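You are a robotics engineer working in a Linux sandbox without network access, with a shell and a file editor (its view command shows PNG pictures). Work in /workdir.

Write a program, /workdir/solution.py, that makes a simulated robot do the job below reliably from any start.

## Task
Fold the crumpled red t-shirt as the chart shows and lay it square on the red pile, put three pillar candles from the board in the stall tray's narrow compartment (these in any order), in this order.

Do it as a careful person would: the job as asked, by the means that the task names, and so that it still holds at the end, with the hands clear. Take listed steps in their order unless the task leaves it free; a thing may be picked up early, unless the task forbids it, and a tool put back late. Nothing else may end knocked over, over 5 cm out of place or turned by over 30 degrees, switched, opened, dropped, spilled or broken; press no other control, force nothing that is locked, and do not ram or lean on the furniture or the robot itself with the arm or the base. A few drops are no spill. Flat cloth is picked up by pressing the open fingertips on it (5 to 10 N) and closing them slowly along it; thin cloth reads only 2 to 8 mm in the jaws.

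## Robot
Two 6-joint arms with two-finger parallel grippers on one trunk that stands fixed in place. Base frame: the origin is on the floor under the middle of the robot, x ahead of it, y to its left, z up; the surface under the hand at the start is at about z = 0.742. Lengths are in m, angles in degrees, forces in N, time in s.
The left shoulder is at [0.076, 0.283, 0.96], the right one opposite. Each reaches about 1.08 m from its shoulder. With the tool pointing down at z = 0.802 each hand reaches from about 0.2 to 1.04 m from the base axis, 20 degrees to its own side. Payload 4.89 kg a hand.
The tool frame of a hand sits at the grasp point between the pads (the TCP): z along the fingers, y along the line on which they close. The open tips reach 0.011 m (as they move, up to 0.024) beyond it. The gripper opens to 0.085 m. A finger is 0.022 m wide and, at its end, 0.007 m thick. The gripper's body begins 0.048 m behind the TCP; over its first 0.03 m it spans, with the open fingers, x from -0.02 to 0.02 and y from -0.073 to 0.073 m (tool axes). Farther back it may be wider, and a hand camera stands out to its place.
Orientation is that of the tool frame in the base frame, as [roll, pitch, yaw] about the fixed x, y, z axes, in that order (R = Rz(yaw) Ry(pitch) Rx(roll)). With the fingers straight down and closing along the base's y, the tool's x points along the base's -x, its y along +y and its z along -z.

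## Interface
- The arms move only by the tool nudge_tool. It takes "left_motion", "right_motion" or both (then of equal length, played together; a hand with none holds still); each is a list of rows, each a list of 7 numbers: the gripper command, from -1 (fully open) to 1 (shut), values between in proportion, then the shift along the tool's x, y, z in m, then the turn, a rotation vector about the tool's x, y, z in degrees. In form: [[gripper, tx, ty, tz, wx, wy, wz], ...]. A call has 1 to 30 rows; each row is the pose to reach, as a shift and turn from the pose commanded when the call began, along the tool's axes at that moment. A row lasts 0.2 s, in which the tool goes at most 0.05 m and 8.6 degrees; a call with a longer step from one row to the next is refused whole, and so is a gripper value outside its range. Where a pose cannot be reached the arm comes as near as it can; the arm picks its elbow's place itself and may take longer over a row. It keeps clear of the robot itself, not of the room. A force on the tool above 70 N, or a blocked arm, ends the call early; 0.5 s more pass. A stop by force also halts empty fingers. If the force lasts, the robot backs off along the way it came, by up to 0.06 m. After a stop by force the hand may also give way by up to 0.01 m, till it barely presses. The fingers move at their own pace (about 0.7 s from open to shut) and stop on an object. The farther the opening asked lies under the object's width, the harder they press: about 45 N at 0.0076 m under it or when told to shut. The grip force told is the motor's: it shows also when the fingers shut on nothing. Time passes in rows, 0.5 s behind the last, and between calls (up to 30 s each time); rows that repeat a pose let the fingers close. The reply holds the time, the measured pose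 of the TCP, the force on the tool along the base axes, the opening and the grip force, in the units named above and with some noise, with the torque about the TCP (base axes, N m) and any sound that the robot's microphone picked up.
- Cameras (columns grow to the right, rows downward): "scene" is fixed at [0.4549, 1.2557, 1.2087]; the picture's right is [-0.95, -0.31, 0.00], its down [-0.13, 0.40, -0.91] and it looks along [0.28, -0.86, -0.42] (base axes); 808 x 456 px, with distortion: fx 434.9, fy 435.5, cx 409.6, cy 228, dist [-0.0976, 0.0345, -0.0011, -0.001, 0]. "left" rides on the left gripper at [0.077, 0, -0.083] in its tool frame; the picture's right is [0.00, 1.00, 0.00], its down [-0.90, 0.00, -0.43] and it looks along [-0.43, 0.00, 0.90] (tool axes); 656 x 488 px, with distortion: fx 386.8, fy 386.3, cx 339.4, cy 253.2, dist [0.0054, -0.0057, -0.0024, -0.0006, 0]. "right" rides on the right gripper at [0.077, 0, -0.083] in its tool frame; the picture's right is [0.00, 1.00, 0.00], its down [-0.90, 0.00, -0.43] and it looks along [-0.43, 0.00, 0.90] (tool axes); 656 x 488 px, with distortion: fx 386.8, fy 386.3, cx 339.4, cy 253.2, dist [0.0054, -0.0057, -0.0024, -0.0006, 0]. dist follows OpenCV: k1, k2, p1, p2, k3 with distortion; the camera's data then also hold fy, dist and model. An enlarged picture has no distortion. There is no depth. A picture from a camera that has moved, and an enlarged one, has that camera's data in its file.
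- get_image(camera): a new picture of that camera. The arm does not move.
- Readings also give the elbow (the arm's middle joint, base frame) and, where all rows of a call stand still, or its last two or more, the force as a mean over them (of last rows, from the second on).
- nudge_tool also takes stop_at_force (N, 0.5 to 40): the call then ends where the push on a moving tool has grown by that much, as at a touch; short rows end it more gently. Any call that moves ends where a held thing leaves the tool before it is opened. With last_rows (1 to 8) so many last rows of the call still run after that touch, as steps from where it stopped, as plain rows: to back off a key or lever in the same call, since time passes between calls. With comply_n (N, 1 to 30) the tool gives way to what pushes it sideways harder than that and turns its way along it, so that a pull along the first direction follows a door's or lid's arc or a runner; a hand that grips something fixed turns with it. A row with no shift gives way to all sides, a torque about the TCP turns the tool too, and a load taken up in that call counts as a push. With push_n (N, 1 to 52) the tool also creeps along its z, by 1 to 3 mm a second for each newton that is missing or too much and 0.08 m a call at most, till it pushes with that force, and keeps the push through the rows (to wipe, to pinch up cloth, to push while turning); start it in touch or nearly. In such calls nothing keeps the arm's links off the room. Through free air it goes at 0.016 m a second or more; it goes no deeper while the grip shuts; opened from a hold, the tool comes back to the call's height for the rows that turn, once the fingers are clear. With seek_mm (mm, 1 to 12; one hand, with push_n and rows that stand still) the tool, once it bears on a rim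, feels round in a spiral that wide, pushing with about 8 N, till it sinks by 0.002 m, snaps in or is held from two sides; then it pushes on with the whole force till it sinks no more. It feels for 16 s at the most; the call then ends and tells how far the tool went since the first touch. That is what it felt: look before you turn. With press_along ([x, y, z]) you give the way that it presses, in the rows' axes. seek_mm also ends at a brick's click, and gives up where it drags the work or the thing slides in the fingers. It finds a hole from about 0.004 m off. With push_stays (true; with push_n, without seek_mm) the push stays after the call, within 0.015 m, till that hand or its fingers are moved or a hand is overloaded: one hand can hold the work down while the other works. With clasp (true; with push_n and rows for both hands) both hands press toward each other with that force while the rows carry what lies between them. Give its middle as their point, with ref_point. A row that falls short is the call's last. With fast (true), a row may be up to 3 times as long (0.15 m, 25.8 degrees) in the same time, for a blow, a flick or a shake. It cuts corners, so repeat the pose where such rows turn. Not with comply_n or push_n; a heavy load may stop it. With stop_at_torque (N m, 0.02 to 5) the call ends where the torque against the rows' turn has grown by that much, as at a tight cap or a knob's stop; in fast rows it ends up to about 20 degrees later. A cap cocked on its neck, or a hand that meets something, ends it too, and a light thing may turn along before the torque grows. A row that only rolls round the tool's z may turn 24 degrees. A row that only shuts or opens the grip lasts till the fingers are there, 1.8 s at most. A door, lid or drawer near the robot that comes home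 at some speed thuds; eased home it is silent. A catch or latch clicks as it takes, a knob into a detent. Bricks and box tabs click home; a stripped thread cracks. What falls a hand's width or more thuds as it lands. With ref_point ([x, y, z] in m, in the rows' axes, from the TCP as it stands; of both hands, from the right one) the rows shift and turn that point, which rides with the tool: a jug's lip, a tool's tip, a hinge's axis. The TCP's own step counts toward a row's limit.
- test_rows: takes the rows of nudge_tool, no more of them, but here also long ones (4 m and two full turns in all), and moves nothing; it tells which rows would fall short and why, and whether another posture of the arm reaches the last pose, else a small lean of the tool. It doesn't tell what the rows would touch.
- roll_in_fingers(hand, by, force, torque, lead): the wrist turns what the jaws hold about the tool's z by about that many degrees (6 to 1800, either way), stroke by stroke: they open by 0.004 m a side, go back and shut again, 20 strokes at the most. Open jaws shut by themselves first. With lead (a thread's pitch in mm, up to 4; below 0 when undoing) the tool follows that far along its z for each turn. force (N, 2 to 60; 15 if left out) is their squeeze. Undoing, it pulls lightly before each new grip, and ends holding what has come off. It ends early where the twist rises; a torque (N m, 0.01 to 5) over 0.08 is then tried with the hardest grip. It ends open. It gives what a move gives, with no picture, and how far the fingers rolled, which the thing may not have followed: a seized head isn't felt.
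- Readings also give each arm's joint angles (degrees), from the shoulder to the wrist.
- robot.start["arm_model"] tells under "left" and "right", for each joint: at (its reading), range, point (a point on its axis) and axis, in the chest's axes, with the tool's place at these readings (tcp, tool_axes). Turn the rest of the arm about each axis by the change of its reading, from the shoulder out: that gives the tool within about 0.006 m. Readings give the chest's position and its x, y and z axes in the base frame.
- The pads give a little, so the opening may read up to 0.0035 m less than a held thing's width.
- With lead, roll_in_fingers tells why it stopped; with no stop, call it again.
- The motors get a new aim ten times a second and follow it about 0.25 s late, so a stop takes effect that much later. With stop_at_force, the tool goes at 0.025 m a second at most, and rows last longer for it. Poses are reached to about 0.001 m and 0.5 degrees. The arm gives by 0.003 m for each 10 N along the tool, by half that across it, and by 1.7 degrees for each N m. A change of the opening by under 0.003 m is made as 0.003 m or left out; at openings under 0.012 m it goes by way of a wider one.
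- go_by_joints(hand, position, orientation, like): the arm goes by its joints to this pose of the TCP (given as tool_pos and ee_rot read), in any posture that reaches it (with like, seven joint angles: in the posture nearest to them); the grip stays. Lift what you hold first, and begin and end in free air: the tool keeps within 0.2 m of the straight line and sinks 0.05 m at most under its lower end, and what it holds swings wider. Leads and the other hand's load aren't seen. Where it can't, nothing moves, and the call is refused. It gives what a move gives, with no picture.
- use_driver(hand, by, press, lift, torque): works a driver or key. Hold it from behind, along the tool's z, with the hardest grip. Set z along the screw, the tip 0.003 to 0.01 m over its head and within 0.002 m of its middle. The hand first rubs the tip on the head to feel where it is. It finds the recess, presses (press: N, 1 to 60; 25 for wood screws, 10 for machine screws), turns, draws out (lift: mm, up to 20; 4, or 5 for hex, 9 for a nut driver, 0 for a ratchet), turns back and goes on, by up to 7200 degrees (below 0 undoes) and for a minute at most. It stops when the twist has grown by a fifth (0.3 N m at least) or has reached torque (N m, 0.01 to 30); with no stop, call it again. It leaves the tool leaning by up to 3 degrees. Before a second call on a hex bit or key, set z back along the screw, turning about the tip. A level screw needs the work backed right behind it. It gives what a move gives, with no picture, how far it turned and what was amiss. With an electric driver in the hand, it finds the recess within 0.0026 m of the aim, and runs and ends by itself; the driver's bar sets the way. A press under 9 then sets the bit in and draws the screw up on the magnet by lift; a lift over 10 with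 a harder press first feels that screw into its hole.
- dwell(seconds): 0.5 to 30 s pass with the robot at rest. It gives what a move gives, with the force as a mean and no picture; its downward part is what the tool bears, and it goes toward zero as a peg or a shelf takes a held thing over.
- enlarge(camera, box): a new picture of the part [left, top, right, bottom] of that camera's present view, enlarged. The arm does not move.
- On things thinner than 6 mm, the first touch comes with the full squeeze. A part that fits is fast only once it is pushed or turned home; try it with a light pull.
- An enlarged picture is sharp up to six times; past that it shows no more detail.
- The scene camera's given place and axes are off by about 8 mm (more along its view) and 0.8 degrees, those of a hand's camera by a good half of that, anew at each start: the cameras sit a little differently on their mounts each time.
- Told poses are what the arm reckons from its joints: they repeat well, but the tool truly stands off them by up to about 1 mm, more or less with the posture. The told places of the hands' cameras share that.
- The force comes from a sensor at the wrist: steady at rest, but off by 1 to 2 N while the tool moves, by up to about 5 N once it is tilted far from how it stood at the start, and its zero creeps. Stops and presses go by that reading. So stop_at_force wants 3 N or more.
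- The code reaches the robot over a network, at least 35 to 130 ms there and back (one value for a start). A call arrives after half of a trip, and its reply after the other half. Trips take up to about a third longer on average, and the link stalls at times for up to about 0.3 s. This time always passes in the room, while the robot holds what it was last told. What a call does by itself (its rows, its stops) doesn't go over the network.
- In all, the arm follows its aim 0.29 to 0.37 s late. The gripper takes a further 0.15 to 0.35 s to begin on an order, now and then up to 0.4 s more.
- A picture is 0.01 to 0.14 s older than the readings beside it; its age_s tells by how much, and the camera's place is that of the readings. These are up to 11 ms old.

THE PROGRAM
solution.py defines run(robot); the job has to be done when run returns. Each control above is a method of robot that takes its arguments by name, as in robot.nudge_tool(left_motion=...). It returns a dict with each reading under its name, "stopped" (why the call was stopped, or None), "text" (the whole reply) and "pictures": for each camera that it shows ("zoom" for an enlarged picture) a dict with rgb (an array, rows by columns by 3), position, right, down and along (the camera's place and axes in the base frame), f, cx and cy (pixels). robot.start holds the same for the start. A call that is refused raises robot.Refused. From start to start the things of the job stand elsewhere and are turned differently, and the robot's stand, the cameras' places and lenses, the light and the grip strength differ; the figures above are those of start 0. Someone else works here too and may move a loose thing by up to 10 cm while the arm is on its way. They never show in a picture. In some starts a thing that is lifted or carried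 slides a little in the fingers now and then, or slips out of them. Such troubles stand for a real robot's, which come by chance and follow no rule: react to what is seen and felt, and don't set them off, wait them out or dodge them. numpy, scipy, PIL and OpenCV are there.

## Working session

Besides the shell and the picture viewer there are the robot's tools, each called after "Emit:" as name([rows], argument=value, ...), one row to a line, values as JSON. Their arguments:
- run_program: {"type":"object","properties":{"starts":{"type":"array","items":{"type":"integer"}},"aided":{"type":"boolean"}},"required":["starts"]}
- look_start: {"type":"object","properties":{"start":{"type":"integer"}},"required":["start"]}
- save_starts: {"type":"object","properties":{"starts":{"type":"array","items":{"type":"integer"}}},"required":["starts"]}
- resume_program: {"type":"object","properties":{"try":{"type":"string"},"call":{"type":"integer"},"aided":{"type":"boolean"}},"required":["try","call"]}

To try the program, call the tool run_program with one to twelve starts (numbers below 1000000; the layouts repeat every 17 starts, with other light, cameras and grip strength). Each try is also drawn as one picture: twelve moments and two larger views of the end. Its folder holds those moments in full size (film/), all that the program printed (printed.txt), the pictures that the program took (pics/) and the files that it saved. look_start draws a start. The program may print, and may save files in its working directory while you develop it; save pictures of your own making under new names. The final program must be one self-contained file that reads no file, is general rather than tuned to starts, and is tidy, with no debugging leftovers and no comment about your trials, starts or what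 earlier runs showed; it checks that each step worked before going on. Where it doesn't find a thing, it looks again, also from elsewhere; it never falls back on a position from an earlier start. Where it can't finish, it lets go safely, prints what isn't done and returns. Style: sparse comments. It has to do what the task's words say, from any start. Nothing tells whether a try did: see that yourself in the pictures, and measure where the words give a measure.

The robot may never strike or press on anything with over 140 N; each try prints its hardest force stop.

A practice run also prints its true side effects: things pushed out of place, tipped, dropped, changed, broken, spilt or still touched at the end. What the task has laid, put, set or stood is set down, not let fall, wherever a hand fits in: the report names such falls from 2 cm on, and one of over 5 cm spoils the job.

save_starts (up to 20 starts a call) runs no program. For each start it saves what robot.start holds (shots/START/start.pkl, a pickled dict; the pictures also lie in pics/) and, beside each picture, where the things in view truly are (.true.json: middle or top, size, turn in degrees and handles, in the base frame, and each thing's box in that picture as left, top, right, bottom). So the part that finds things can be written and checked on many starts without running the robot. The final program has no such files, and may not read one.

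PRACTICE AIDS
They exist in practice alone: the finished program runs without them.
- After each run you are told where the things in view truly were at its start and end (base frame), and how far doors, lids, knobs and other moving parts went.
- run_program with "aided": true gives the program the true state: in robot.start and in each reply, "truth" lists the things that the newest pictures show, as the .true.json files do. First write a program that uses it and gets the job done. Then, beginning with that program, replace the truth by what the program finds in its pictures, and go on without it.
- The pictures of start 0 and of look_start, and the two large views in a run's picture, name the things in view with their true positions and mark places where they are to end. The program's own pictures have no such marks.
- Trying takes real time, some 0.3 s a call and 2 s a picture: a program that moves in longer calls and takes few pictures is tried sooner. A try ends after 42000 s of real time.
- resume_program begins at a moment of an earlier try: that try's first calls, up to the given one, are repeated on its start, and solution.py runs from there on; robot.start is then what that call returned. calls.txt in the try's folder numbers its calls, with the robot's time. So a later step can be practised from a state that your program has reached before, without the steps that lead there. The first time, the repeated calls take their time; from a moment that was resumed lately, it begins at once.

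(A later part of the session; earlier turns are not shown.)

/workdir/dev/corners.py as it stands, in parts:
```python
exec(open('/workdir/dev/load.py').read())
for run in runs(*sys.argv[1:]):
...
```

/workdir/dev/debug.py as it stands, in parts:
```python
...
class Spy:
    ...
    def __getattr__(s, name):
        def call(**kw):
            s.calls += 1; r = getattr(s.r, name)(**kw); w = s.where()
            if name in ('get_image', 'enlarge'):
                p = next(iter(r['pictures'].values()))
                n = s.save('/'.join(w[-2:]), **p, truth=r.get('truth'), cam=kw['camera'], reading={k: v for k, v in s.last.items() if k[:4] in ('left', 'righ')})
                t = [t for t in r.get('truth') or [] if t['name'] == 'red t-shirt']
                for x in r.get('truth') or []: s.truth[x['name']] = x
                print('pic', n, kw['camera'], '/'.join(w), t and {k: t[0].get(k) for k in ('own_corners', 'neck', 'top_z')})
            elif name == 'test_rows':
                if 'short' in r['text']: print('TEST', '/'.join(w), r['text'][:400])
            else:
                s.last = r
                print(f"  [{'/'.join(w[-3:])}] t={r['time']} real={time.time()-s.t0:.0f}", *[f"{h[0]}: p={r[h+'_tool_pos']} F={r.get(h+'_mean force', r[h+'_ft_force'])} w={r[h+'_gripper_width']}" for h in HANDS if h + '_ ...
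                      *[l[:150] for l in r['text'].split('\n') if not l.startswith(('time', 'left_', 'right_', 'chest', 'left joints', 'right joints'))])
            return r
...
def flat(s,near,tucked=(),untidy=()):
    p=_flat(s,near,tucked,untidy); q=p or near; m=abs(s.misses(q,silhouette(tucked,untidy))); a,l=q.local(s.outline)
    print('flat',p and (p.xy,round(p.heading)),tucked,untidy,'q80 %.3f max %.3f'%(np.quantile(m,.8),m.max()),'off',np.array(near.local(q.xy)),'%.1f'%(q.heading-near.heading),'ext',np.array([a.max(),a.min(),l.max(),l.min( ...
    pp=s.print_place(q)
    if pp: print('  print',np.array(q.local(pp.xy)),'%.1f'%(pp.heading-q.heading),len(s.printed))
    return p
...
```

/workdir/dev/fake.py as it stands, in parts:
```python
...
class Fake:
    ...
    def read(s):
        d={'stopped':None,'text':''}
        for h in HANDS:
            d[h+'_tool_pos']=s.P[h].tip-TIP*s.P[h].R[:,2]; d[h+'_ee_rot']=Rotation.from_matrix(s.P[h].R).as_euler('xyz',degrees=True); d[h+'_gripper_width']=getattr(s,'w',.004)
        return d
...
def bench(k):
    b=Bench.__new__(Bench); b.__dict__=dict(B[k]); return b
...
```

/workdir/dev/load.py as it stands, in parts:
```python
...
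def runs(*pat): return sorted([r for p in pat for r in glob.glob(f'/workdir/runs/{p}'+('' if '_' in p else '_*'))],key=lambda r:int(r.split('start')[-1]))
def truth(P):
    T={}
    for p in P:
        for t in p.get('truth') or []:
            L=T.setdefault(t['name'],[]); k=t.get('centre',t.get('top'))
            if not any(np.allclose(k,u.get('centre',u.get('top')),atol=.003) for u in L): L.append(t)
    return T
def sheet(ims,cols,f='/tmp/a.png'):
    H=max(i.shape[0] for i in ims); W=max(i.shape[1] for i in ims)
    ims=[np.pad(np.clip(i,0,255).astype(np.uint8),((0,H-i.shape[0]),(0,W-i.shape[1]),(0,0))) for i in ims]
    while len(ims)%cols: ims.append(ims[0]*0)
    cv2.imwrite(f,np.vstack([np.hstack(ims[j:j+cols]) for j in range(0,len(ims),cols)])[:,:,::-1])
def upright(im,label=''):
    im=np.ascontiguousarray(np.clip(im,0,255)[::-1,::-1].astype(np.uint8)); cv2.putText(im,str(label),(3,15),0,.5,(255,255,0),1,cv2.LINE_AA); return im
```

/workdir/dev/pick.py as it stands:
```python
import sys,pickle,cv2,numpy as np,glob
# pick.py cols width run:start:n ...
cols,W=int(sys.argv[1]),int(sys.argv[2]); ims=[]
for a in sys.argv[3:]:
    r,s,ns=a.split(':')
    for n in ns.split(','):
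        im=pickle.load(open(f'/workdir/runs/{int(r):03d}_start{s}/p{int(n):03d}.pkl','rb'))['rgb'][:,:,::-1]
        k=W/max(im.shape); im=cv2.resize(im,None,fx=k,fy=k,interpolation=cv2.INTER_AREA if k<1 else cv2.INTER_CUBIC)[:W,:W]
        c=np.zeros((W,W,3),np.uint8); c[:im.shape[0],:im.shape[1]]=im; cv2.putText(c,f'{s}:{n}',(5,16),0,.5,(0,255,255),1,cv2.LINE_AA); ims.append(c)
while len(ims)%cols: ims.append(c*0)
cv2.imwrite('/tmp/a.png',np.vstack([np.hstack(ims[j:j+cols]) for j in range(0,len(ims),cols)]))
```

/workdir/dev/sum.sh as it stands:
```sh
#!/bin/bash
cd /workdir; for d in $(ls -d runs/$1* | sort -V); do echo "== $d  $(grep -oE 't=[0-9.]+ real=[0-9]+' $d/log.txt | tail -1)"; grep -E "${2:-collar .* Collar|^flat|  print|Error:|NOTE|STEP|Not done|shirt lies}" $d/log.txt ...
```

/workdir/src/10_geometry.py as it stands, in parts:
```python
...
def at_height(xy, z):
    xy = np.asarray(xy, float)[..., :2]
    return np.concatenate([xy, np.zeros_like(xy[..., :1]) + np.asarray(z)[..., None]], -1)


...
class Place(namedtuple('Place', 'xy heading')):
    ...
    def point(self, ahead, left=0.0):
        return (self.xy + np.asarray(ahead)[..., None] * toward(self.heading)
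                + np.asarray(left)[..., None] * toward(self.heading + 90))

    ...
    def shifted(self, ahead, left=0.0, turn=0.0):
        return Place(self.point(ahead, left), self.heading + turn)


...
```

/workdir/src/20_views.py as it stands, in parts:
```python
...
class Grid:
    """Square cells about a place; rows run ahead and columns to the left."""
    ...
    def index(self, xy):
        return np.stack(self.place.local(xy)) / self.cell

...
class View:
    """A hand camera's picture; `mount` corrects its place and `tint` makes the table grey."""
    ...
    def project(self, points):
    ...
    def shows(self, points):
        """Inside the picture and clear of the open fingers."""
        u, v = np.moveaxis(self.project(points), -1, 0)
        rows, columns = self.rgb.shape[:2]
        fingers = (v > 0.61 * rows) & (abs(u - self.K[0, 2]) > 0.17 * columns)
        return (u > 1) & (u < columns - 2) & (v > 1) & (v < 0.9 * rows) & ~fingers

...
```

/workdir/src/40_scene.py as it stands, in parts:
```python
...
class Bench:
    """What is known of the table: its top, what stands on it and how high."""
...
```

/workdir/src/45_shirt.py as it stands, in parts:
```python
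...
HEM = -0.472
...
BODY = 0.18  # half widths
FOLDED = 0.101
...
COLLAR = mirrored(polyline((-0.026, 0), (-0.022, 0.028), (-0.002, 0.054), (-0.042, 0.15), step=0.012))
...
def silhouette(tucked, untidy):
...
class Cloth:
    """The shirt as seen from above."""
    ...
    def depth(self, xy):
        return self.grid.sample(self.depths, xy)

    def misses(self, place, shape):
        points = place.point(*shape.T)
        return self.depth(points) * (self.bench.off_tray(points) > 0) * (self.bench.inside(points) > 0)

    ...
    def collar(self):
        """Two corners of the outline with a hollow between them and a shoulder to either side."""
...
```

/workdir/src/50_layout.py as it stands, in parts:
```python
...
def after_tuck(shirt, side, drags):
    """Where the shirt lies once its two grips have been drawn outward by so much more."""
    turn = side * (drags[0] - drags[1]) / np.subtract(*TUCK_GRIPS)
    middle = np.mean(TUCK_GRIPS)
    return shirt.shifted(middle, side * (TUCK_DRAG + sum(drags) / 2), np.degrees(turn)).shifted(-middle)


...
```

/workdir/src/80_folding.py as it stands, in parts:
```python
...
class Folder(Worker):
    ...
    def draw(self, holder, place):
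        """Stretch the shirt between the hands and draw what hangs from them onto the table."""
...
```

```bash
cd /workdir && cat dev/load.py; ASP=1 python3 dev/sheet.py 055 8 240 ortho; dev/sum.sh 055 'STEP|NOTE|collar' | cut -c1-90
```

```text
import glob,pickle,sys,os,time,re,json
for _f in sorted(glob.glob('/workdir/src/*.py')): exec(compile(open(_f).read(),_f,'exec'))
np.set_printoptions(precision=4, suppress=True, linewidth=200)
def pics(run): return [pickle.load(open(f,'rb')) for f in sorted(glob.glob(run+'/p[0-9]*.pkl'))]
def runs(*pat): return sorted([r for p in pat for r in glob.glob(f'/workdir/runs/{p}'+('' if '_' in p else '_*'))],key=lambda r:int(r.split('start')[-1]))
def truth(P):
    T={}
    for p in P:
        for t in p.get('truth') or []:
            L=T.setdefault(t['name'],[]); k=t.get('centre',t.get('top'))
            if not any(np.allclose(k,u.get('centre',u.get('top')),atol=.003) for u in L): L.append(t)
    return T
def sheet(ims,cols,f='/tmp/a.png'):
    H=max(i.shape[0] for i in ims); W=max(i.shape[1] for i in ims)
    ims=[np.pad(np.clip(i,0,255).astype(np.uint8),((0,H-i.shape[0]),(0,W-i.shape[1]),(0,0))) for i in ims]
    while len(ims)%cols: ims.append(ims[0]*0)
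    cv2.imwrite(f,np.vstack([np.hstack(ims[j:j+cols]) for j in range(0,len(ims),cols)])[:,:,::-1])
def upright(im,label=''):
    im=np.ascontiguousarray(np.clip(im,0,255)[::-1,::-1].astype(np.uint8)); cv2.putText(im,str(label),(3,15),0,.5,(255,255,0),1,cv2.LINE_AA); return im
== runs/055_start120  t=293.5 real=2203
  collar 31.7 None
STEP unfurl call 21 t=45.3
  collar 27.1 None
  collar 25.1 None
STEP draw call 35 t=84.3 right Place(xy=([ 0.826, -0.004]), heading=(-12.992))
  collar 6.0 Collar(place=Place(xy=([0.761, 0.088]), heading=(-9.371)), grips=([[ 0.703,  
STEP lay_out call 43 t=108.2 Place(xy=([0.881, 0.041]), heading=(1.196))
  collar 22.6 None
STEP unfurl call 58 t=153.0
  collar 22.5 None
STEP draw call 70 t=199.5 right Place(xy=([ 0.826, -0.004]), heading=(-12.992))
  collar 10.5 None
  collar 9.7 None
STEP unfurl call 83 t=230.0
  collar 47.3 None
STEP draw call 95 t=270.9 left Place(xy=([ 0.795, -0.031]), heading=(-4.623e-09))
  collar 41.6 None
STEP unfurl call 103 t=293.5
== runs/055_start123  t=573.3 real=3523
  collar 31.9 None
STEP unfurl call 21 t=46.4
  collar 24.7 None
  collar 34.6 None
STEP draw call 35 t=85.7 right Place(xy=([0.832, 0.01 ]), heading=(-27.003))
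  collar 1.9 Collar(place=Place(xy=([0.803, 0.046]), heading=(-35.766)), grips=([[ 0.835, 
STEP lay_out call 43 t=110.8 Place(xy=([0.875, 0.017]), heading=(-15.935))
  collar 12.7 None
STEP unfurl call 54 t=142.9
  collar 37.4 None
  collar 32.0 None
STEP draw call 68 t=187.7 left Place(xy=([0.776, 0.119]), heading=(23.348))
  collar 3.8 Collar(place=Place(xy=([0.734, 0.062]), heading=(28.011)), grips=([[ 0.613,  
STEP lay_out call 76 t=209.8 Place(xy=([0.875, 0.017]), heading=(-15.935))
  collar 3.7 Collar(place=Place(xy=([0.866, 0.057]), heading=(-4.303)), grips=([[ 0.844,  
STEP unfurl call 87 t=243.0
  collar 6.3 Collar(place=Place(xy=([ 0.715, -0.014]), heading=(5.893)), grips=([[ 0.657, 
STEP draw call 99 t=288.7 right Place(xy=([0.832, 0.01 ]), heading=(-27.003))
  collar 3.4 Collar(place=Place(xy=([0.823, 0.052]), heading=(-33.657)), grips=([[ 0.854, 
STEP lay_out call 107 t=310.6 Place(xy=([0.875, 0.017]), heading=(-15.935))
  collar 1.9 Collar(place=Place(xy=([0.875, 0.02 ]), heading=(-14.339)), grips=([[ 0.854, 
STEP tuck call 118 t=344.9 Place(xy=([0.879, 0.017]), heading=(-14.317)) 1 False
  collar 16.3 None
STEP tuck call 129 t=378.4 Place(xy=([0.892, 0.051]), heading=(-12.412)) -1 False
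  collar 26.2 None
STEP stack call 140 t=412.4 Place(xy=([0.884, 0.005]), heading=(-14.087)) Place(xy=([0.729
STEP slide_tray call 142 t=415.5 Place(xy=([0.64 , 0.358]), heading=(-20.959))
STEP carry call 151 t=431.7 Place(xy=([0.663, 0.06 ]), heading=(-14.087)) Place(xy=([0.668
STEP square_up call 159 t=459.0
  collar 28.8 None
STEP drag call 161 t=464.8 Place(xy=([0.653, 0.363]), heading=(-17.795)) Place(xy=([0.668,
  collar 19.1 None
STEP slide_tray call 168 t=478.2 Place(xy=([0.685, 0.445]), heading=(-18.699))
STEP stock_candles call 177 t=491.9
== runs/055_start126  t=387.9 real=3458
  collar 29.0 None
STEP unfurl call 21 t=40.0
  collar 35.5 None
  collar 32.8 None
STEP draw call 35 t=79.7 right Place(xy=([ 0.841, -0.016]), heading=(-12.618))
  collar 14.1 None
STEP unfurl call 43 t=104.3
  collar 30.1 None
STEP draw call 56 t=144.6 left Place(xy=([ 0.764, -0.068]), heading=(3.447))
  collar 5.8 Collar(place=Place(xy=([0.491, 0.024]), heading=(96.719)), grips=([[ 0.402, -
STEP lay_out call 65 t=175.0 Place(xy=([ 0.883, -0.033]), heading=(2.538))
  collar 2.5 Collar(place=Place(xy=([ 0.878, -0.026]), heading=(5.583)), grips=([[ 0.833, 
STEP lay_out call 76 t=208.8 Place(xy=([ 0.883, -0.033]), heading=(2.538))
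  collar 8.3 Collar(place=Place(xy=([ 0.846, -0.047]), heading=(7.085)), grips=([[ 0.817, 
STEP lay_out call 87 t=241.4 Place(xy=([ 0.883, -0.033]), heading=(2.538))
  collar 7.5 Collar(place=Place(xy=([ 0.859, -0.02 ]), heading=(8.507)), grips=([[ 0.823, 
STEP unfurl call 98 t=276.8
  collar 23.7 None
  collar 17.3 None
STEP draw call 112 t=320.9 left Place(xy=([ 0.764, -0.068]), heading=(3.447))
  collar 4.5 Collar(place=Place(xy=([ 0.669, -0.114]), heading=(5.379)), grips=([[ 0.602, 
STEP lay_out call 120 t=345.7 Place(xy=([ 0.883, -0.033]), heading=(2.538))
  collar 21.2 None
STEP unfurl call 135 t=387.9
== runs/055_start128  t=251.7 real=1656
  collar 27.2 None
STEP unfurl call 21 t=43.2
  collar 58.3 None
STEP draw call 34 t=85.2 right Place(xy=([ 0.787, -0.243]), heading=(56.209))
  collar 0.5 Collar(place=Place(xy=([ 0.729, -0.252]), heading=(58.943)), grips=([[ 0.578,
STEP lay_out call 42 t=111.2 Place(xy=([ 0.986, -0.247]), heading=(-12.361))
  collar 1.6 Collar(place=Place(xy=([ 0.982, -0.249]), heading=(-7.961)), grips=([[ 0.949,
STEP tuck call 53 t=148.5 Place(xy=([ 0.986, -0.247]), heading=(-10.251)) -1 False
  collar 13.7 None
STEP tuck call 64 t=178.9 Place(xy=([ 0.982, -0.291]), heading=(-11.257)) 1 False
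  collar 27.7 None
STEP stack call 75 t=212.2 Place(xy=([ 0.994, -0.261]), heading=(-10.485)) Place(xy=([ 0.8
STEP carry call 77 t=216.0 Place(xy=([ 0.77, -0.22]), heading=(-10.485)) Place(xy=([0.873,
STEP square_up call 85 t=246.7
  collar 10.0 None
NOTE the folded shirt is not neat ['place_shirt', 'traced', 'stack', 'traced', 'square_up'
```

View /tmp/a.png

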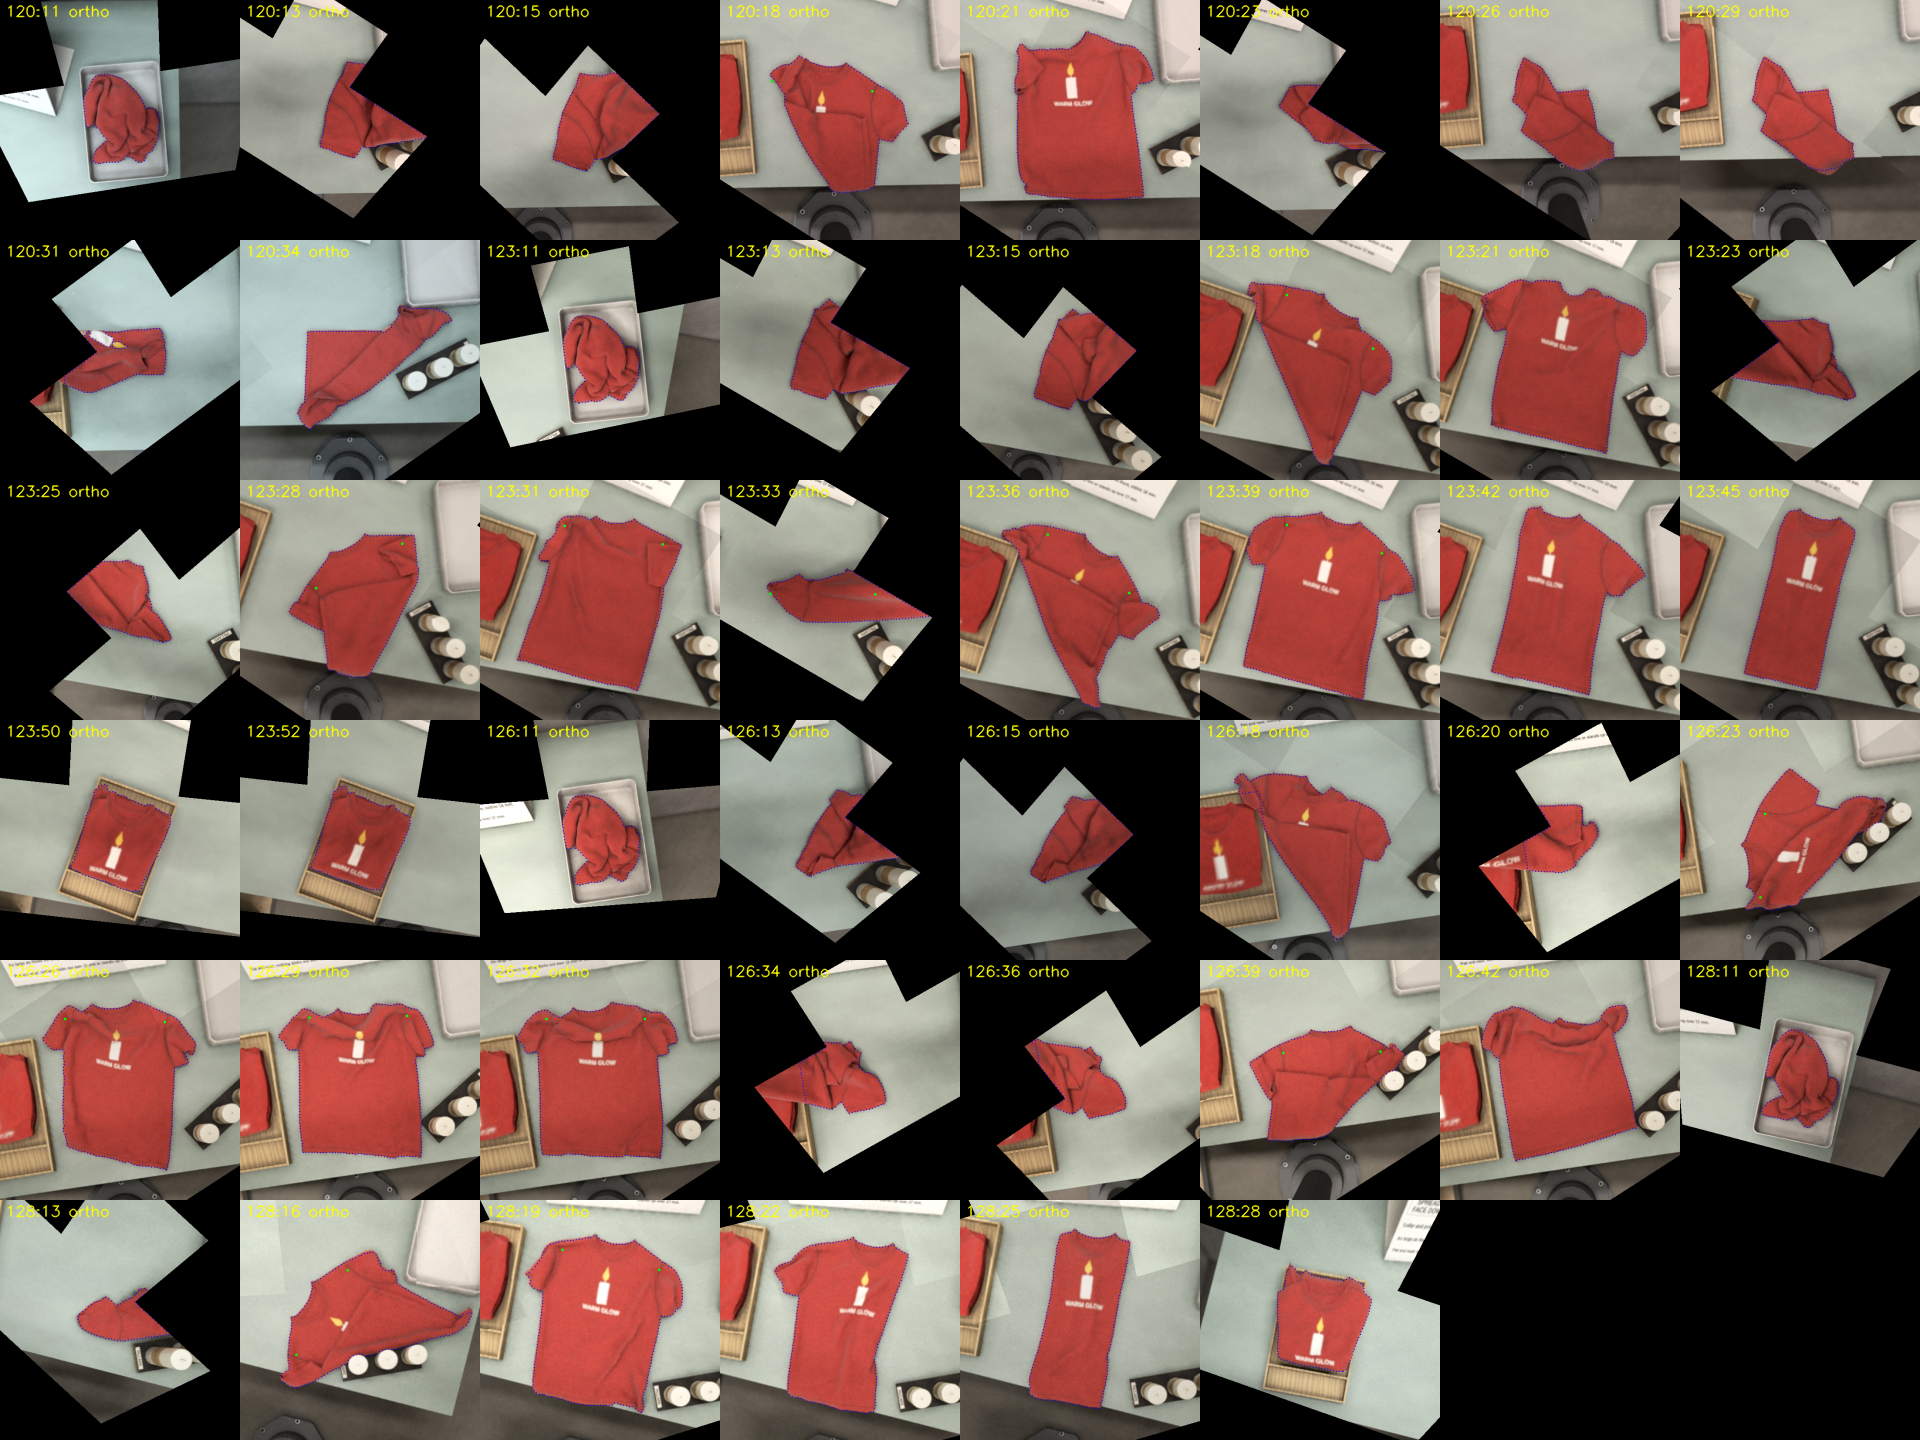

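```bash
cd /workdir && for s in 123 128 120; do echo == $s; grep -A9 'STEP lay_out' runs/055_start$s/log.txt | grep -v '^pic' | sed -E 's/real=[0-9]+//; s/ +/ /g' | cut -c1-215 | head -34; done
```

```text
== 123
STEP lay_out call 43 t=110.8 Place(xy=array([0.875, 0.017]), heading=np.float64(-15.93550342398525))
 route l: yaw 58 leans [0, 0, 0, 0, 0, 30, 30, 30, 20] r: yaw 58 leans [0, 0, 0, 0, 0, 30, 30, 30, 20]
 [lay_out/pinch/travel] t=117.4 l: p=[0.8353, 0.1937, 0.8322] F=[0.0, -0.4, -0.3] w=0.0296 r: p=[0.6855, -0.0417, 0.8326] F=[-0.7, -0.4, 0.2] w=0.0299
 [lay_out/pinch/follow] t=118.6 l: p=[0.8344, 0.1931, 0.7649] F=[0.2, -0.3, 0.1] w=0.0296 r: p=[0.6876, -0.0438, 0.7652] F=[-0.3, 0.3, 0.3] w=0.0304
 [spread/lay_out/pinch] t=119.9 l: p=[0.8348, 0.1934, 0.7629] F=[-0.89, -0.3, 4.73] w=0.0296 r: p=[0.6876, -0.0437, 0.764] F=[-0.29, -0.16, 3.62] w=0.0304
 [spread/lay_out/pinch] t=125.9 l: p=[0.8352, 0.1934, 0.7636] F=[-1.47, 0.21, 6.37] w=0.0024 r: p=[0.6874, -0.0436, 0.7649] F=[-1.81, 0.25, 6.08] w=0.0044
 [spread/lay_out/follow] t=131.0 l: p=[0.4321, 0.284, 1.2291] F=[0.0, 0.0, 0.4] w=0.0024 r: p=[0.3577, 0.0238, 1.2301] F=[-0.4, 0.6, -0.7] w=0.0041
 [spread/lay_out/follow] t=135.0 l: p=[0.8413, 0.1701, 0.7707] F=[0.3, 0.8, -0.3] w=0.0024 r: p=[0.7672, -0.0937, 0.7702] F=[-0.5, 0.5, -1.7] w=0.0036
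 [spread/lay_out/release] t=137.6 l: p=[0.8161, 0.1758, 0.9] F=[0.0, 0.5, -0.8] w=0.0304 r: p=[0.7409, -0.0861, 0.9002] F=[-0.3, 0.1, -1.4] w=0.0296
 [see_cloth/overlook/travel] t=141.2 l: p=[0.5743, 0.1239, 1.2381] F=[0.0, -0.7, 0.2] w=0.0852 r: p=[0.3701, -0.4802, 1.1732] F=[-0.6, 0.8, 0.2] w=0.0852
--
STEP lay_out call 76 t=209.8 Place(xy=array([0.875, 0.017]), heading=np.float64(-15.93550342398525))
 route l: yaw -243 leans [0, 0, 0, 0, 0, 30, 30, 30, 20] r: yaw -243 leans [0, 0, 0, 0, 0, 30, 30, 30, 20]
 [lay_out/pinch/travel] t=217.4 l: p=[0.6128, 0.1509, 0.8321] F=[0.0, -0.2, 0.1] w=0.0299 r: p=[0.7354, -0.0864, 0.8326] F=[-0.4, 0.8, -0.6] w=0.0296
 [lay_out/pinch/follow] t=218.6 l: p=[0.6134, 0.1503, 0.7655] F=[0.0, -0.4, 0.3] w=0.0299 r: p=[0.7347, -0.0875, 0.7661] F=[0.6, -0.5, 2.4] w=0.0296
 [spread/lay_out/pinch] t=219.9 l: p=[0.6135, 0.1503, 0.763] F=[-0.7, -0.16, 4.64] w=0.0299 r: p=[0.7349, -0.0874, 0.7656] F=[0.48, -0.56, 4.21] w=0.0299
 [spread/lay_out/pinch] t=225.9 l: p=[0.6134, 0.15, 0.7638] F=[-1.1, 0.24, 5.36] w=0.0041 r: p=[0.7348, -0.0873, 0.7661] F=[-1.01, -0.8, 5.82] w=0.0036
 [spread/lay_out/follow] t=231.2 l: p=[0.4322, 0.2835, 1.2299] F=[0.0, -0.2, -0.3] w=0.0041 r: p=[0.3564, 0.0228, 1.2288] F=[0.5, 0.2, -0.1] w=0.0027
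 [spread/lay_out/follow] t=235.2 l: p=[0.8401, 0.1703, 0.7691] F=[0.3, 0.9, 0.0] w=0.0036 r: p=[0.7683, -0.0929, 0.7719] F=[-0.9, -0.3, -0.6] w=0.0027
 [spread/lay_out/release] t=237.8 l: p=[0.8156, 0.1755, 0.8995] F=[0.2, 0.4, -0.5] w=0.0296 r: p=[0.7417, -0.0865, 0.9004] F=[-0.5, 0.9, -1.8] w=0.0299
 [see_cloth/overlook/travel] t=241.3 l: p=[0.5751, 0.1261, 1.2403] F=[-0.3, -1.0, 0.7] w=0.0848 r: p=[0.3699, -0.4788, 1.1726] F=[-0.5, 0.4, -0.1] w=0.0852
--
STEP lay_out call 107 t=310.6 Place(xy=array([0.875, 0.017]), heading=np.float64(-15.93550342398525))
 route l: yaw 54 leans [0, 0, 0, 0, 0, 30, 30, 30, 20] r: yaw 54 leans [0, 0, 0, 0, 0, 30, 30, 30, 20]
 [lay_out/pinch/travel] t=318.1 l: p=[0.8545, 0.1955, 0.8312] F=[-0.3, -0.1, 0.3] w=0.0304 r: p=[0.6935, -0.0255, 0.8307] F=[-0.2, 0.1, -0.1] w=0.0299
 [lay_out/pinch/follow] t=320.2 l: p=[0.8541, 0.1985, 0.7648] F=[-0.2, -0.4, 0.7] w=0.0304 r: p=[0.694, -0.0245, 0.7649] F=[-0.2, -0.1, 0.7] w=0.0299
 [spread/lay_out/pinch] t=321.6 l: p=[0.8543, 0.1987, 0.7628] F=[-0.94, -0.23, 4.1] w=0.0304 r: p=[0.6941, -0.0247, 0.7638] F=[-0.83, -0.59, 3.84] w=0.0299
 [spread/lay_out/pinch] t=327.5 l: p=[0.8544, 0.1985, 0.7637] F=[-0.62, -0.37, 5.91] w=0.0036 r: p=[0.6944, -0.0241, 0.7647] F=[-0.89, 1.29, 6.03] w=0.0036
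 [spread/lay_out/follow] t=332.9 l: p=[0.4331, 0.2852, 1.2287] F=[-0.3, -0.8, 0.3] w=0.0032 r: p=[0.357, 0.0258, 1.2292] F=[0.0, 0.5, -0.3] w=0.0036
 [spread/lay_out/follow] t=336.9 l: p=[0.8418, 0.1688, 0.7721] F=[0.5, 0.7, -0.8] w=0.0032 r: p=[0.7655, -0.0942, 0.7692] F=[-0.3, 1.3, -1.0] w=0.0032
 [spread/lay_out/release] t=339.4 l: p=[0.8159, 0.1764, 0.8997] F=[0.4, 0.9, -0.4] w=0.0299 r: p=[0.7412, -0.0862, 0.9004] F=[0.2, 0.4, -0.9] w=0.0304
 [see_cloth/overlook/travel] t=343.1 l: p=[0.5745, 0.1256, 1.2391] F=[-0.2, -0.6, 0.4] w=0.0848 r: p=[0.3698, -0.4798, 1.1733] F=[0.3, 0.1, -0.5] w=0.0848
== 128
STEP lay_out call 42 t=111.2 Place(xy=array([ 0.986, -0.247]), heading=np.float64(-12.361990954034814))
 route l: yaw -31 leans [0, 0, 22, 22, 14, 32, 32, 32, 32] r: yaw -211 leans [0, 0, 0, 0, 0, 30, 30, 30, 20]
 [lay_out/pinch/travel] t=120.2 l: p=[0.5786, -0.2377, 0.8431] F=[-0.3, -0.3, 0.0] w=0.0303 r: p=[0.8105, -0.3786, 0.8395] F=[-0.7, -0.3, -0.3] w=0.0299
 [lay_out/pinch/follow] t=122.1 l: p=[0.5777, -0.2375, 0.7709] F=[-0.4, 0.0, 0.2] w=0.0303 r: p=[0.8106, -0.3786, 0.7713] F=[-0.7, -0.6, 0.3] w=0.0299
 [spread/lay_out/pinch] t=123.3 l: p=[0.578, -0.2378, 0.7696] F=[-0.72, 0.98, 4.3] w=0.0303 r: p=[0.8107, -0.3785, 0.77] F=[-1.23, -0.53, 4.79] w=0.0299
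 [spread/lay_out/pinch] t=129.2 l: p=[0.5778, -0.238, 0.7704] F=[-0.39, 0.29, 6.2] w=0.0041 r: p=[0.8114, -0.3785, 0.7708] F=[-1.49, -0.53, 5.5] w=0.0037
 [spread/lay_out/follow] t=135.1 l: p=[0.5251, -0.0035, 1.234] F=[-0.4, -0.9, -1.4] w=0.0027 r: p=[0.4692, -0.2756, 1.2359] F=[0.2, -0.1, -0.2] w=0.0037
 [spread/lay_out/follow] t=139.1 l: p=[0.9437, -0.097, 0.7776] F=[-0.4, -1.8, -2.2] w=0.002 r: p=[0.8826, -0.3662, 0.7765] F=[-1.8, -0.1, 0.5] w=0.0037
 [spread/lay_out/release] t=141.3 l: p=[0.9133, -0.0881, 0.9049] F=[-0.4, -1.5, -2.5] w=0.0299 r: p=[0.859, -0.3588, 0.9072] F=[-1.4, -0.5, 0.4] w=0.0303
 [see_cloth/overlook/travel] t=146.8 l: p=[0.3721, 0.4826, 1.1714] F=[-0.3, -0.1, -0.1] w=0.0853 r: p=[0.6494, -0.2302, 1.2475] F=[-0.1, 0.3, -0.3] w=0.0847
== 120
STEP lay_out call 43 t=108.2 Place(xy=array([0.881, 0.041]), heading=np.float64(1.1967387070575521))
 route l: yaw 84 leans [0, 0, 0, 0, 0, 30, 30, 30, 20] r: yaw 84 leans [0, 0, 0, 0, 0, 30, 30, 30, 20]
 [lay_out/pinch/travel] t=115.1 l: p=[0.7036, 0.2301, 0.8246] F=[-0.2, -0.3, 0.0] w=0.0297 r: p=[0.6747, -0.0462, 0.825] F=[-0.5, 0.4, 0.8] w=0.0299
 [lay_out/pinch/follow] t=116.2 l: p=[0.7031, 0.2294, 0.7583] F=[-0.1, -0.9, 1.1] w=0.0297 r: p=[0.6755, -0.0476, 0.7575] F=[0.3, 0.6, 0.7] w=0.0299
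 [spread/lay_out/pinch] t=117.5 l: p=[0.7034, 0.2293, 0.7574] F=[-0.36, -0.77, 3.37] w=0.0297 r: p=[0.6755, -0.0473, 0.7562] F=[0.17, 0.32, 3.28] w=0.0299
 [spread/lay_out/pinch] t=123.4 l: p=[0.7035, 0.2291, 0.7579] F=[-0.09, 0.69, 6.47] w=0.0015 r: p=[0.6758, -0.047, 0.7569] F=[-0.63, 0.02, 5.74] w=0.0035
 [spread/lay_out/pinch] t=126.3 l: p=[0.7027, 0.2292, 0.7859] F=[-0.1, -0.4, 0.0] w=0.0376
 [lay_out/pinch/follow] t=127.3 l: p=[0.7024, 0.2297, 0.7579] F=[0.1, -0.2, 0.6] w=0.0376
 [spread/lay_out/pinch] t=128.6 l: p=[0.7031, 0.2298, 0.7558] F=[-0.38, -0.14, 3.61] w=0.0381
 [spread/lay_out/pinch] t=134.5 l: p=[0.704, 0.2292, 0.7579] F=[1.55, -0.49, 6.09] w=0.0029
```

```bash
cd /workdir && python3 dev/pick.py 4 480 55:123:18,21 55:120:18,21
```

```text
(no output)
```

View /tmp/a.png

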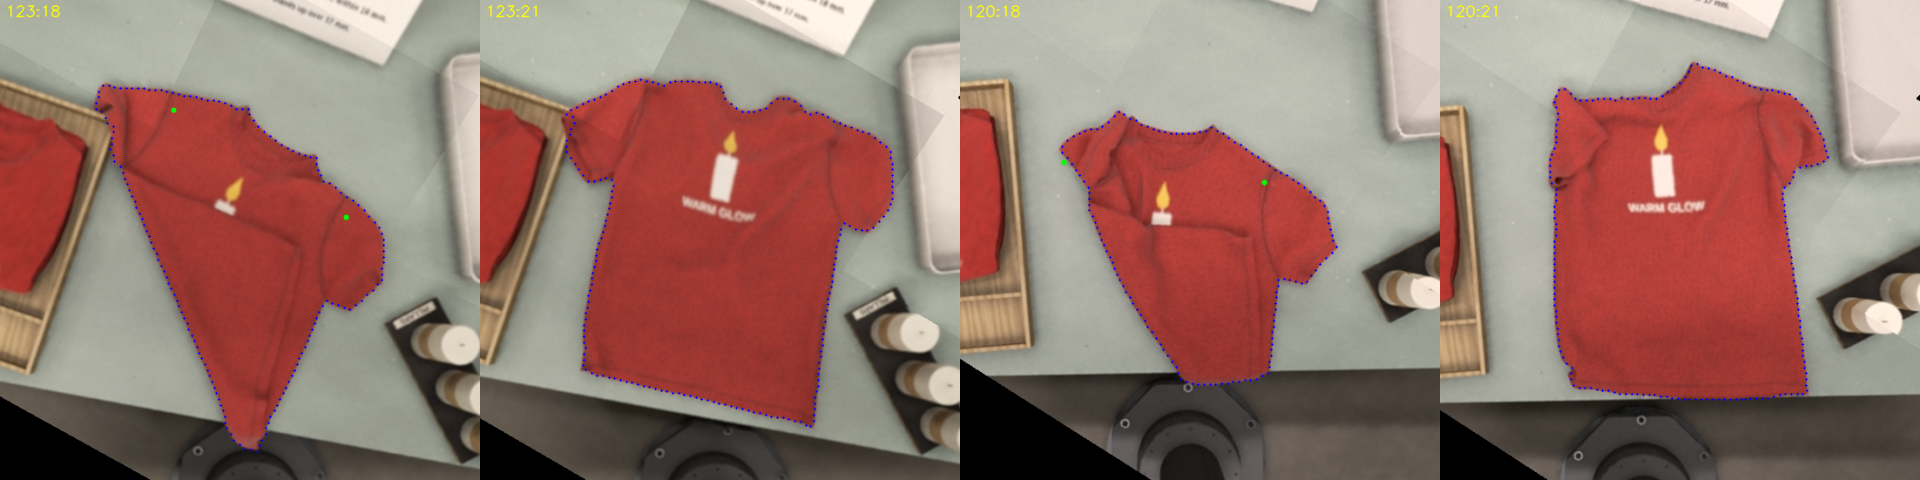

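```bash
cd /workdir && cat > dev/draws.py <<'E'
import re,glob,sys,numpy as np
for pat in sys.argv[1:]:
  for r in sorted(glob.glob(f'/workdir/runs/{pat}*')):
    L=open(r+'/log.txt').read().split('\n')
    for i,l in enumerate(L):
        if re.search(r'/draw(/follow)?\]',l):
            P=[np.array(eval(x)) for x in re.findall(r'p=(\[.*?\])',l)]; F=[np.array(eval(x)) for x in re.findall(r'F=(\[.*?\])',l)]
            if len(P)==2:
                u=(P[0]-P[1]); d=np.linalg.norm(u)
                print(r[-12:],l.split(']')[0][-12:],'span %.3f tension %.1f z %.3f %.3f'%(d,(F[1]-F[0])@u/d/2,P[0][2],P[1][2]),re.findall(r'w=([\d.]+)',l), next((x[:14] for x in L[i:] if x.startswith('  collar')),''))
E
python3 dev/draws.py 048 049 050 055; python3 dev/pick.py 6 320 55:120:15 55:123:15 55:126:15 55:128:13 55:123:33 55:126:18
```

```text
049_start104 /unfurl/draw span 0.554 tension 3.6 z 1.011 1.364 ['0.0043', '0.0043']   collar 0.6 C
049_start104 /draw/follow span 0.516 tension 3.4 z 0.789 0.809 ['0.004', '0.0043']   collar 0.6 C
049_start104 /unfurl/draw span 0.557 tension 4.0 z 1.010 1.363 ['0.0037', '0.0031']   collar 30.2 
049_start104 /draw/follow span 0.519 tension 0.5 z 0.798 0.805 ['0.0037', '0.0028']   collar 30.2 
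050_start105 /unfurl/draw span 0.564 tension 2.6 z 1.071 1.425 ['0.0036', '0.0043']   collar 0.7 C
050_start105 /draw/follow span 0.532 tension 3.6 z 0.819 0.834 ['0.0036', '0.0043']   collar 0.7 C
050_start121 /unfurl/draw span 0.550 tension 3.7 z 0.992 1.340 ['0.0044', '0.004']   collar 2.9 C
050_start121 /draw/follow span 0.512 tension 4.6 z 0.831 0.844 ['0.0044', '0.004']   collar 2.9 C
050_start121 /unfurl/draw span 0.569 tension 3.4 z 1.347 0.990 ['0.004', '0.0032'] 
050_start121 /draw/follow span 0.530 tension 0.5 z 0.791 0.774 ['0.004', '0.0032'] 
055_start120 /unfurl/draw span 0.560 tension 3.6 z 0.995 1.347 ['0.004', '0.0035']   collar 6.0 C
055_start120 /draw/follow span 0.523 tension 3.1 z 0.834 0.849 ['0.004', '0.0035']   collar 6.0 C
055_start120 /unfurl/draw span 0.549 tension 3.8 z 0.994 1.339 ['0.0033', '0.0033']   collar 10.5 
055_start120 /unfurl/draw span 0.583 tension 7.2 z 0.995 1.360 ['0.0033', '0.0033']   collar 10.5 
055_start120 /draw/follow span 0.548 tension 3.6 z 0.834 0.848 ['0.0033', '0.0033']   collar 10.5 
055_start120 /unfurl/draw span 0.569 tension 3.3 z 1.352 0.994 ['0.0033', '0.004']   collar 41.6 
055_start120 /draw/follow span 0.539 tension 4.1 z 0.819 0.804 ['0.0033', '0.004']   collar 41.6 
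055_start123 /unfurl/draw span 0.570 tension 4.0 z 1.002 1.363 ['0.0036', '0.0041']   collar 1.9 C
055_start123 /draw/follow span 0.541 tension 3.0 z 0.795 0.810 ['0.0036', '0.0041']   collar 1.9 C
055_start123 /unfurl/draw span 0.579 tension 2.2 z 1.373 1.006 ['0.0036', '0.0036']   collar 3.8 C
055_start123 /draw/follow span 0.541 tension 1.9 z 0.827 0.812 ['0.0036', '0.0036']   collar 3.8 C
055_start123 /unfurl/draw span 0.587 tension 3.0 z 0.998 1.368 ['0.0041', '0.0036']   collar 3.4 C
055_start123 /draw/follow span 0.543 tension 2.4 z 0.796 0.811 ['0.0041', '0.0041']   collar 3.4 C
055_start126 /unfurl/draw span 0.572 tension 2.5 z 1.027 1.388 ['0.0037', '0.004']   collar 14.1 
055_start126 /draw/follow span 0.544 tension 3.5 z 0.788 0.801 ['0.0037', '0.004']   collar 14.1 
055_start126 /unfurl/draw span 0.508 tension 2.4 z 1.312 0.992 ['0.0037', '0.0047']   collar 5.8 C
055_start126 /draw/follow span 0.477 tension 0.4 z 0.857 0.845 ['0.0037', '0.0047']   collar 5.8 C
055_start126 /unfurl/draw span 0.584 tension 2.3 z 1.361 0.993 ['0.0031', '0.0043']   collar 4.5 C
055_start126 /draw/follow span 0.546 tension 2.8 z 0.861 0.847 ['0.0031', '0.0043']   collar 4.5 C
055_start128 /unfurl/draw span 0.532 tension 3.9 z 1.007 1.345 ['0.0044', '0.0054']   collar 0.5 C
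055_start128 /draw/follow span 0.511 tension 1.8 z 0.804 0.815 ['0.0037', '0.0051']   collar 0.5 C
```

View /tmp/a.png

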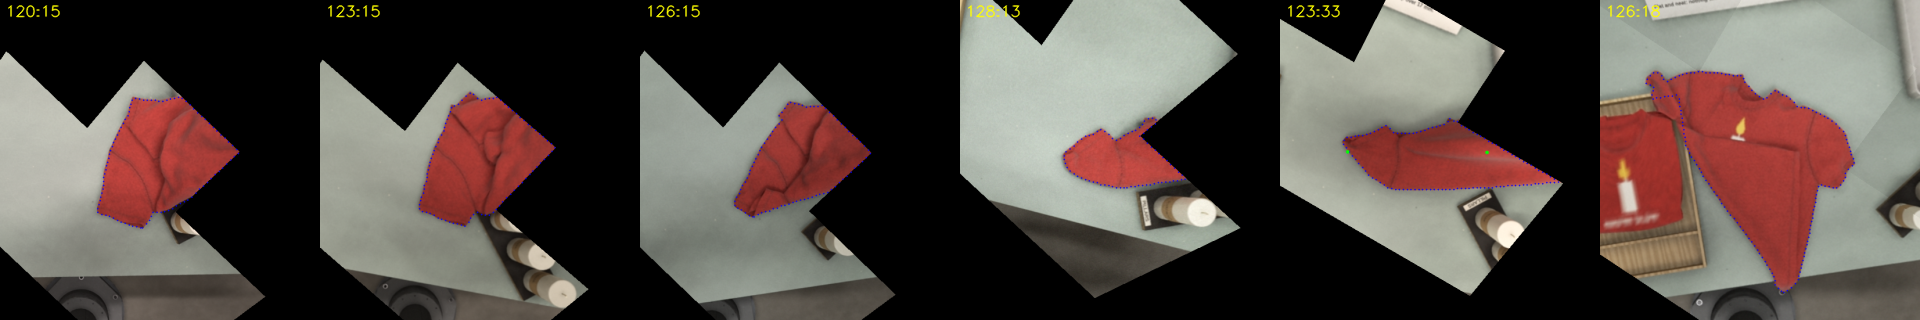

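```bash
cd /workdir && cat > dev/cloths.py <<'E'
exec(open('/workdir/dev/load.py').read())
def _rich(x):
    if isinstance(x, tuple) and len(x) == 3 and isinstance(x[0], str) and x[0] == '@':
        try: return globals()[x[1]](*map(_rich, x[2]))
        except Exception: return None
    if isinstance(x, dict): return {k: _rich(v) for k, v in x.items()}
    return x
def state(path):
    d=_rich(pickle.load(open(path,'rb'))); b=Bench.__new__(Bench); b.__dict__=d['bench']; return b,d
def cloths(*pats,after='draw|lay_out|tuck'):
    for run in runs(*pats):
        step=None; ps=[]; tucked=[]
        for l in open(run+'/log.txt'):
            m=re.match(r'STEP (\w+) call (\d+)',l)
            if m:
                step=m[1]; f=f'{run}/state{m[2]}.pkl'
                if not os.path.exists(f): step=None; continue
                b,d=state(f)
                if step=='tuck': tucked=([] if d['args'].get(3) else tucked)+[d['args'][1]]
                elif step in('lay_out','draw'): tucked=[]
            m=re.match(r'pic (\d+)',l)
            if m: ps.append(int(m[1]))
            if l.startswith('  collar') and step and re.fullmatch(after,step):
                P=[pickle.load(open(f'{run}/p{n:03d}.pkl','rb')) for n in ps[-2:]]
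                a=d['args']; near=after_tuck(a[0],a[1],a[2]) if step=='tuck' else a[1]
                b.shirt=near.point(-.2)
                V=[View(p,d['mounts'][p['cam']],d['tints'][p['cam']]) for p in P]
                c=Cloth(V,b); c.views=V; c.truth=truth(P[-1:]).get('red t-shirt')
                yield f"{run.split('/')[-1].replace('_start',':')}:{ps[-1]+1}",step,c,near,list(tucked)
def ortho(c,place,a=.3,l=.3,cell=.002,pts=()):
    g=Grid(place,a,l,cell); P=at_height(g.xy,c.bench.z+.005); im=np.zeros(g.shape+(3,),np.uint8)
    for v in c.views[::-1]:
        m=v.shows(P); im[m]=cv2.remap(v.rgb,v.project(P).astype(np.float32),None,1)[m]
    for Q,col,r in pts:
        for q in g.index(Q).T: cv2.circle(im,(int(q[1]+.5),int(q[0]+.5)),r,col,-1)
    return im
E
cat > /tmp/c.py <<'E'
exec(open('/workdir/dev/cloths.py').read())
ims=[]
for name,step,c,near,tucked in cloths('044','045','047','049','050','055',after='lay_out|tuck'):
    s=c.flat(near,tucked) or near
    out=[]
    for side in (1,-1):
        top=COLLAR[(side*COLLAR[:,1]>=0)&(abs(COLLAR[:,1])<(.09 if side in tucked else .12))]
        m=c.misses(s,top); w=FOLDED if side in tucked else BODY
        out.append('top %3d %3d hem %3d'%(1000*m.min(),1000*m.max(),1000*c.depth(s.point(HEM,side*w))))
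    c.collar(); print(name,step,tucked,*out,'collar %.1f'%c.misfit)
    ims.append(upright(ortho(c,s.shifted(-.23),.28,.27,.0023,[(s.point(*silhouette(tucked,()).T),(0,255,0),1)]),name))
sheet(ims,8)
E
python3 /tmp/c.py
```

```text
Traceback (most recent call last):
  File "/tmp/c.py", line 4, in <module>
    s=c.flat(near,tucked) or near
      ~~~~~~^^^^^^^^^^^^^
  File "/workdir/src/45_shirt.py", line 80, in flat
    place = near.shifted(*optimize.least_squares(lambda x: self.misses(near.shifted(*x), shape), np.zeros(3),
                          ~~~~~~~~~~~~~~~~~~~~~~^^^^^^^^^^^^^^^^^^^^^^^^^^^^^^^^^^^^^^^^^^^^^^^^^^^^^^^^^^^^^
  File "/workdir/src/45_shirt.py", line 80, in <lambda>
    place = near.shifted(*optimize.least_squares(lambda x: self.misses(near.shifted(*x), shape), np.zeros(3),
                                                           ~~~~~~~~~~~^^^^^^^^^^^^^^^^^^^^^^^^^
  File "/workdir/src/45_shirt.py", line 75, in misses
    return self.depth(points) * (self.bench.off_tray(points) > 0) * (self.bench.inside(points) > 0)
                                                                     ~~~~~~~~~~~~~~~~~^^^^^^^^
  File "/workdir/src/40_scene.py", line 152, in inside
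    return -outside(self.top, xy)
                    ^^^^^^^^
AttributeError: 'Bench' object has no attribute 'top'
```

View /tmp/a.png

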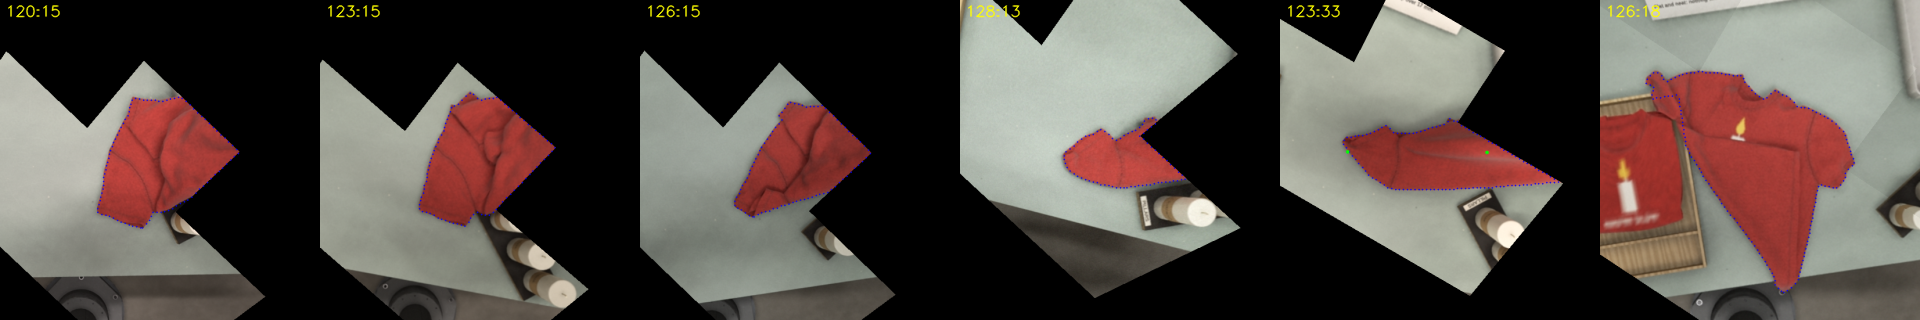

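```bash
cd /workdir && sed -i "s/b,d=state(f)$/b,d=state(f)\n                if not hasattr(b,'top'): b.top=Box(Place(np.array([.8,0]),0),2,2)/" dev/cloths.py && python3 /tmp/c.py 2>&1 | tail -32
```

```text
049:104:21 lay_out [] top  -7   4 hem -31 top  -5   4 hem -24 collar 1.1
049:104:24 tuck [-1] top  -3   6 hem -23 top  -4   6 hem  -2 collar 17.2
049:104:27 tuck [-1, 1] top   0   7 hem   6 top  -1   7 hem   3 collar 23.0
049:104:30 tuck [-1, 1] top  -1   9 hem   6 top   1   9 hem   8 collar 23.4
050:105:21 lay_out [] top  -1   5 hem -19 top  -8   5 hem   2 collar 1.3
050:105:24 lay_out [] top  -2   7 hem -12 top  -6   7 hem   0 collar 0.8
050:105:27 lay_out [] top  -4   7 hem  -9 top  -7   7 hem   0 collar 1.4
050:105:30 tuck [-1] top  -2  11 hem  -8 top  -1   9 hem  -1 collar 11.2
050:105:33 tuck [-1, 1] top  -1   7 hem   0 top  -4   7 hem   0 collar 23.7
055:120:21 lay_out [] top -20  14 hem -62 top  -3  10 hem -31 collar 23.2
055:123:21 lay_out [] top -10   5 hem -53 top -10   4 hem -26 collar 13.5
055:123:31 lay_out [] top -17   0 hem -19 top  -2   3 hem -21 collar 3.7
055:123:39 lay_out [] top  -1   6 hem -21 top  -5   7 hem   1 collar 2.5
055:123:42 tuck [1] top  -3  10 hem  -1 top  -2  12 hem  -1 collar 16.3
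055:123:45 tuck [1, -1] top  -4   8 hem   1 top  -2   9 hem   1 collar 25.4
055:126:26 lay_out [] top  -8  14 hem -80 top  -1   6 hem -55 collar 2.3
055:126:29 lay_out [] top -44  -8 hem -50 top -32  -4 hem -15 collar 7.8
055:126:32 lay_out [] top -26  -9 hem -45 top -17  -1 hem -32 collar 7.0
055:126:42 lay_out [] top -67 -18 hem -31 top -90 -31 hem -72 collar 22.5
055:128:19 lay_out [] top  -5   6 hem -37 top  -2   6 hem -19 collar 1.8
055:128:22 tuck [-1] top  -5   5 hem -30 top  -1   5 hem -11 collar 14.3
055:128:25 tuck [-1, 1] top  -8   5 hem   0 top  -1   7 hem   0 collar 27.4
```

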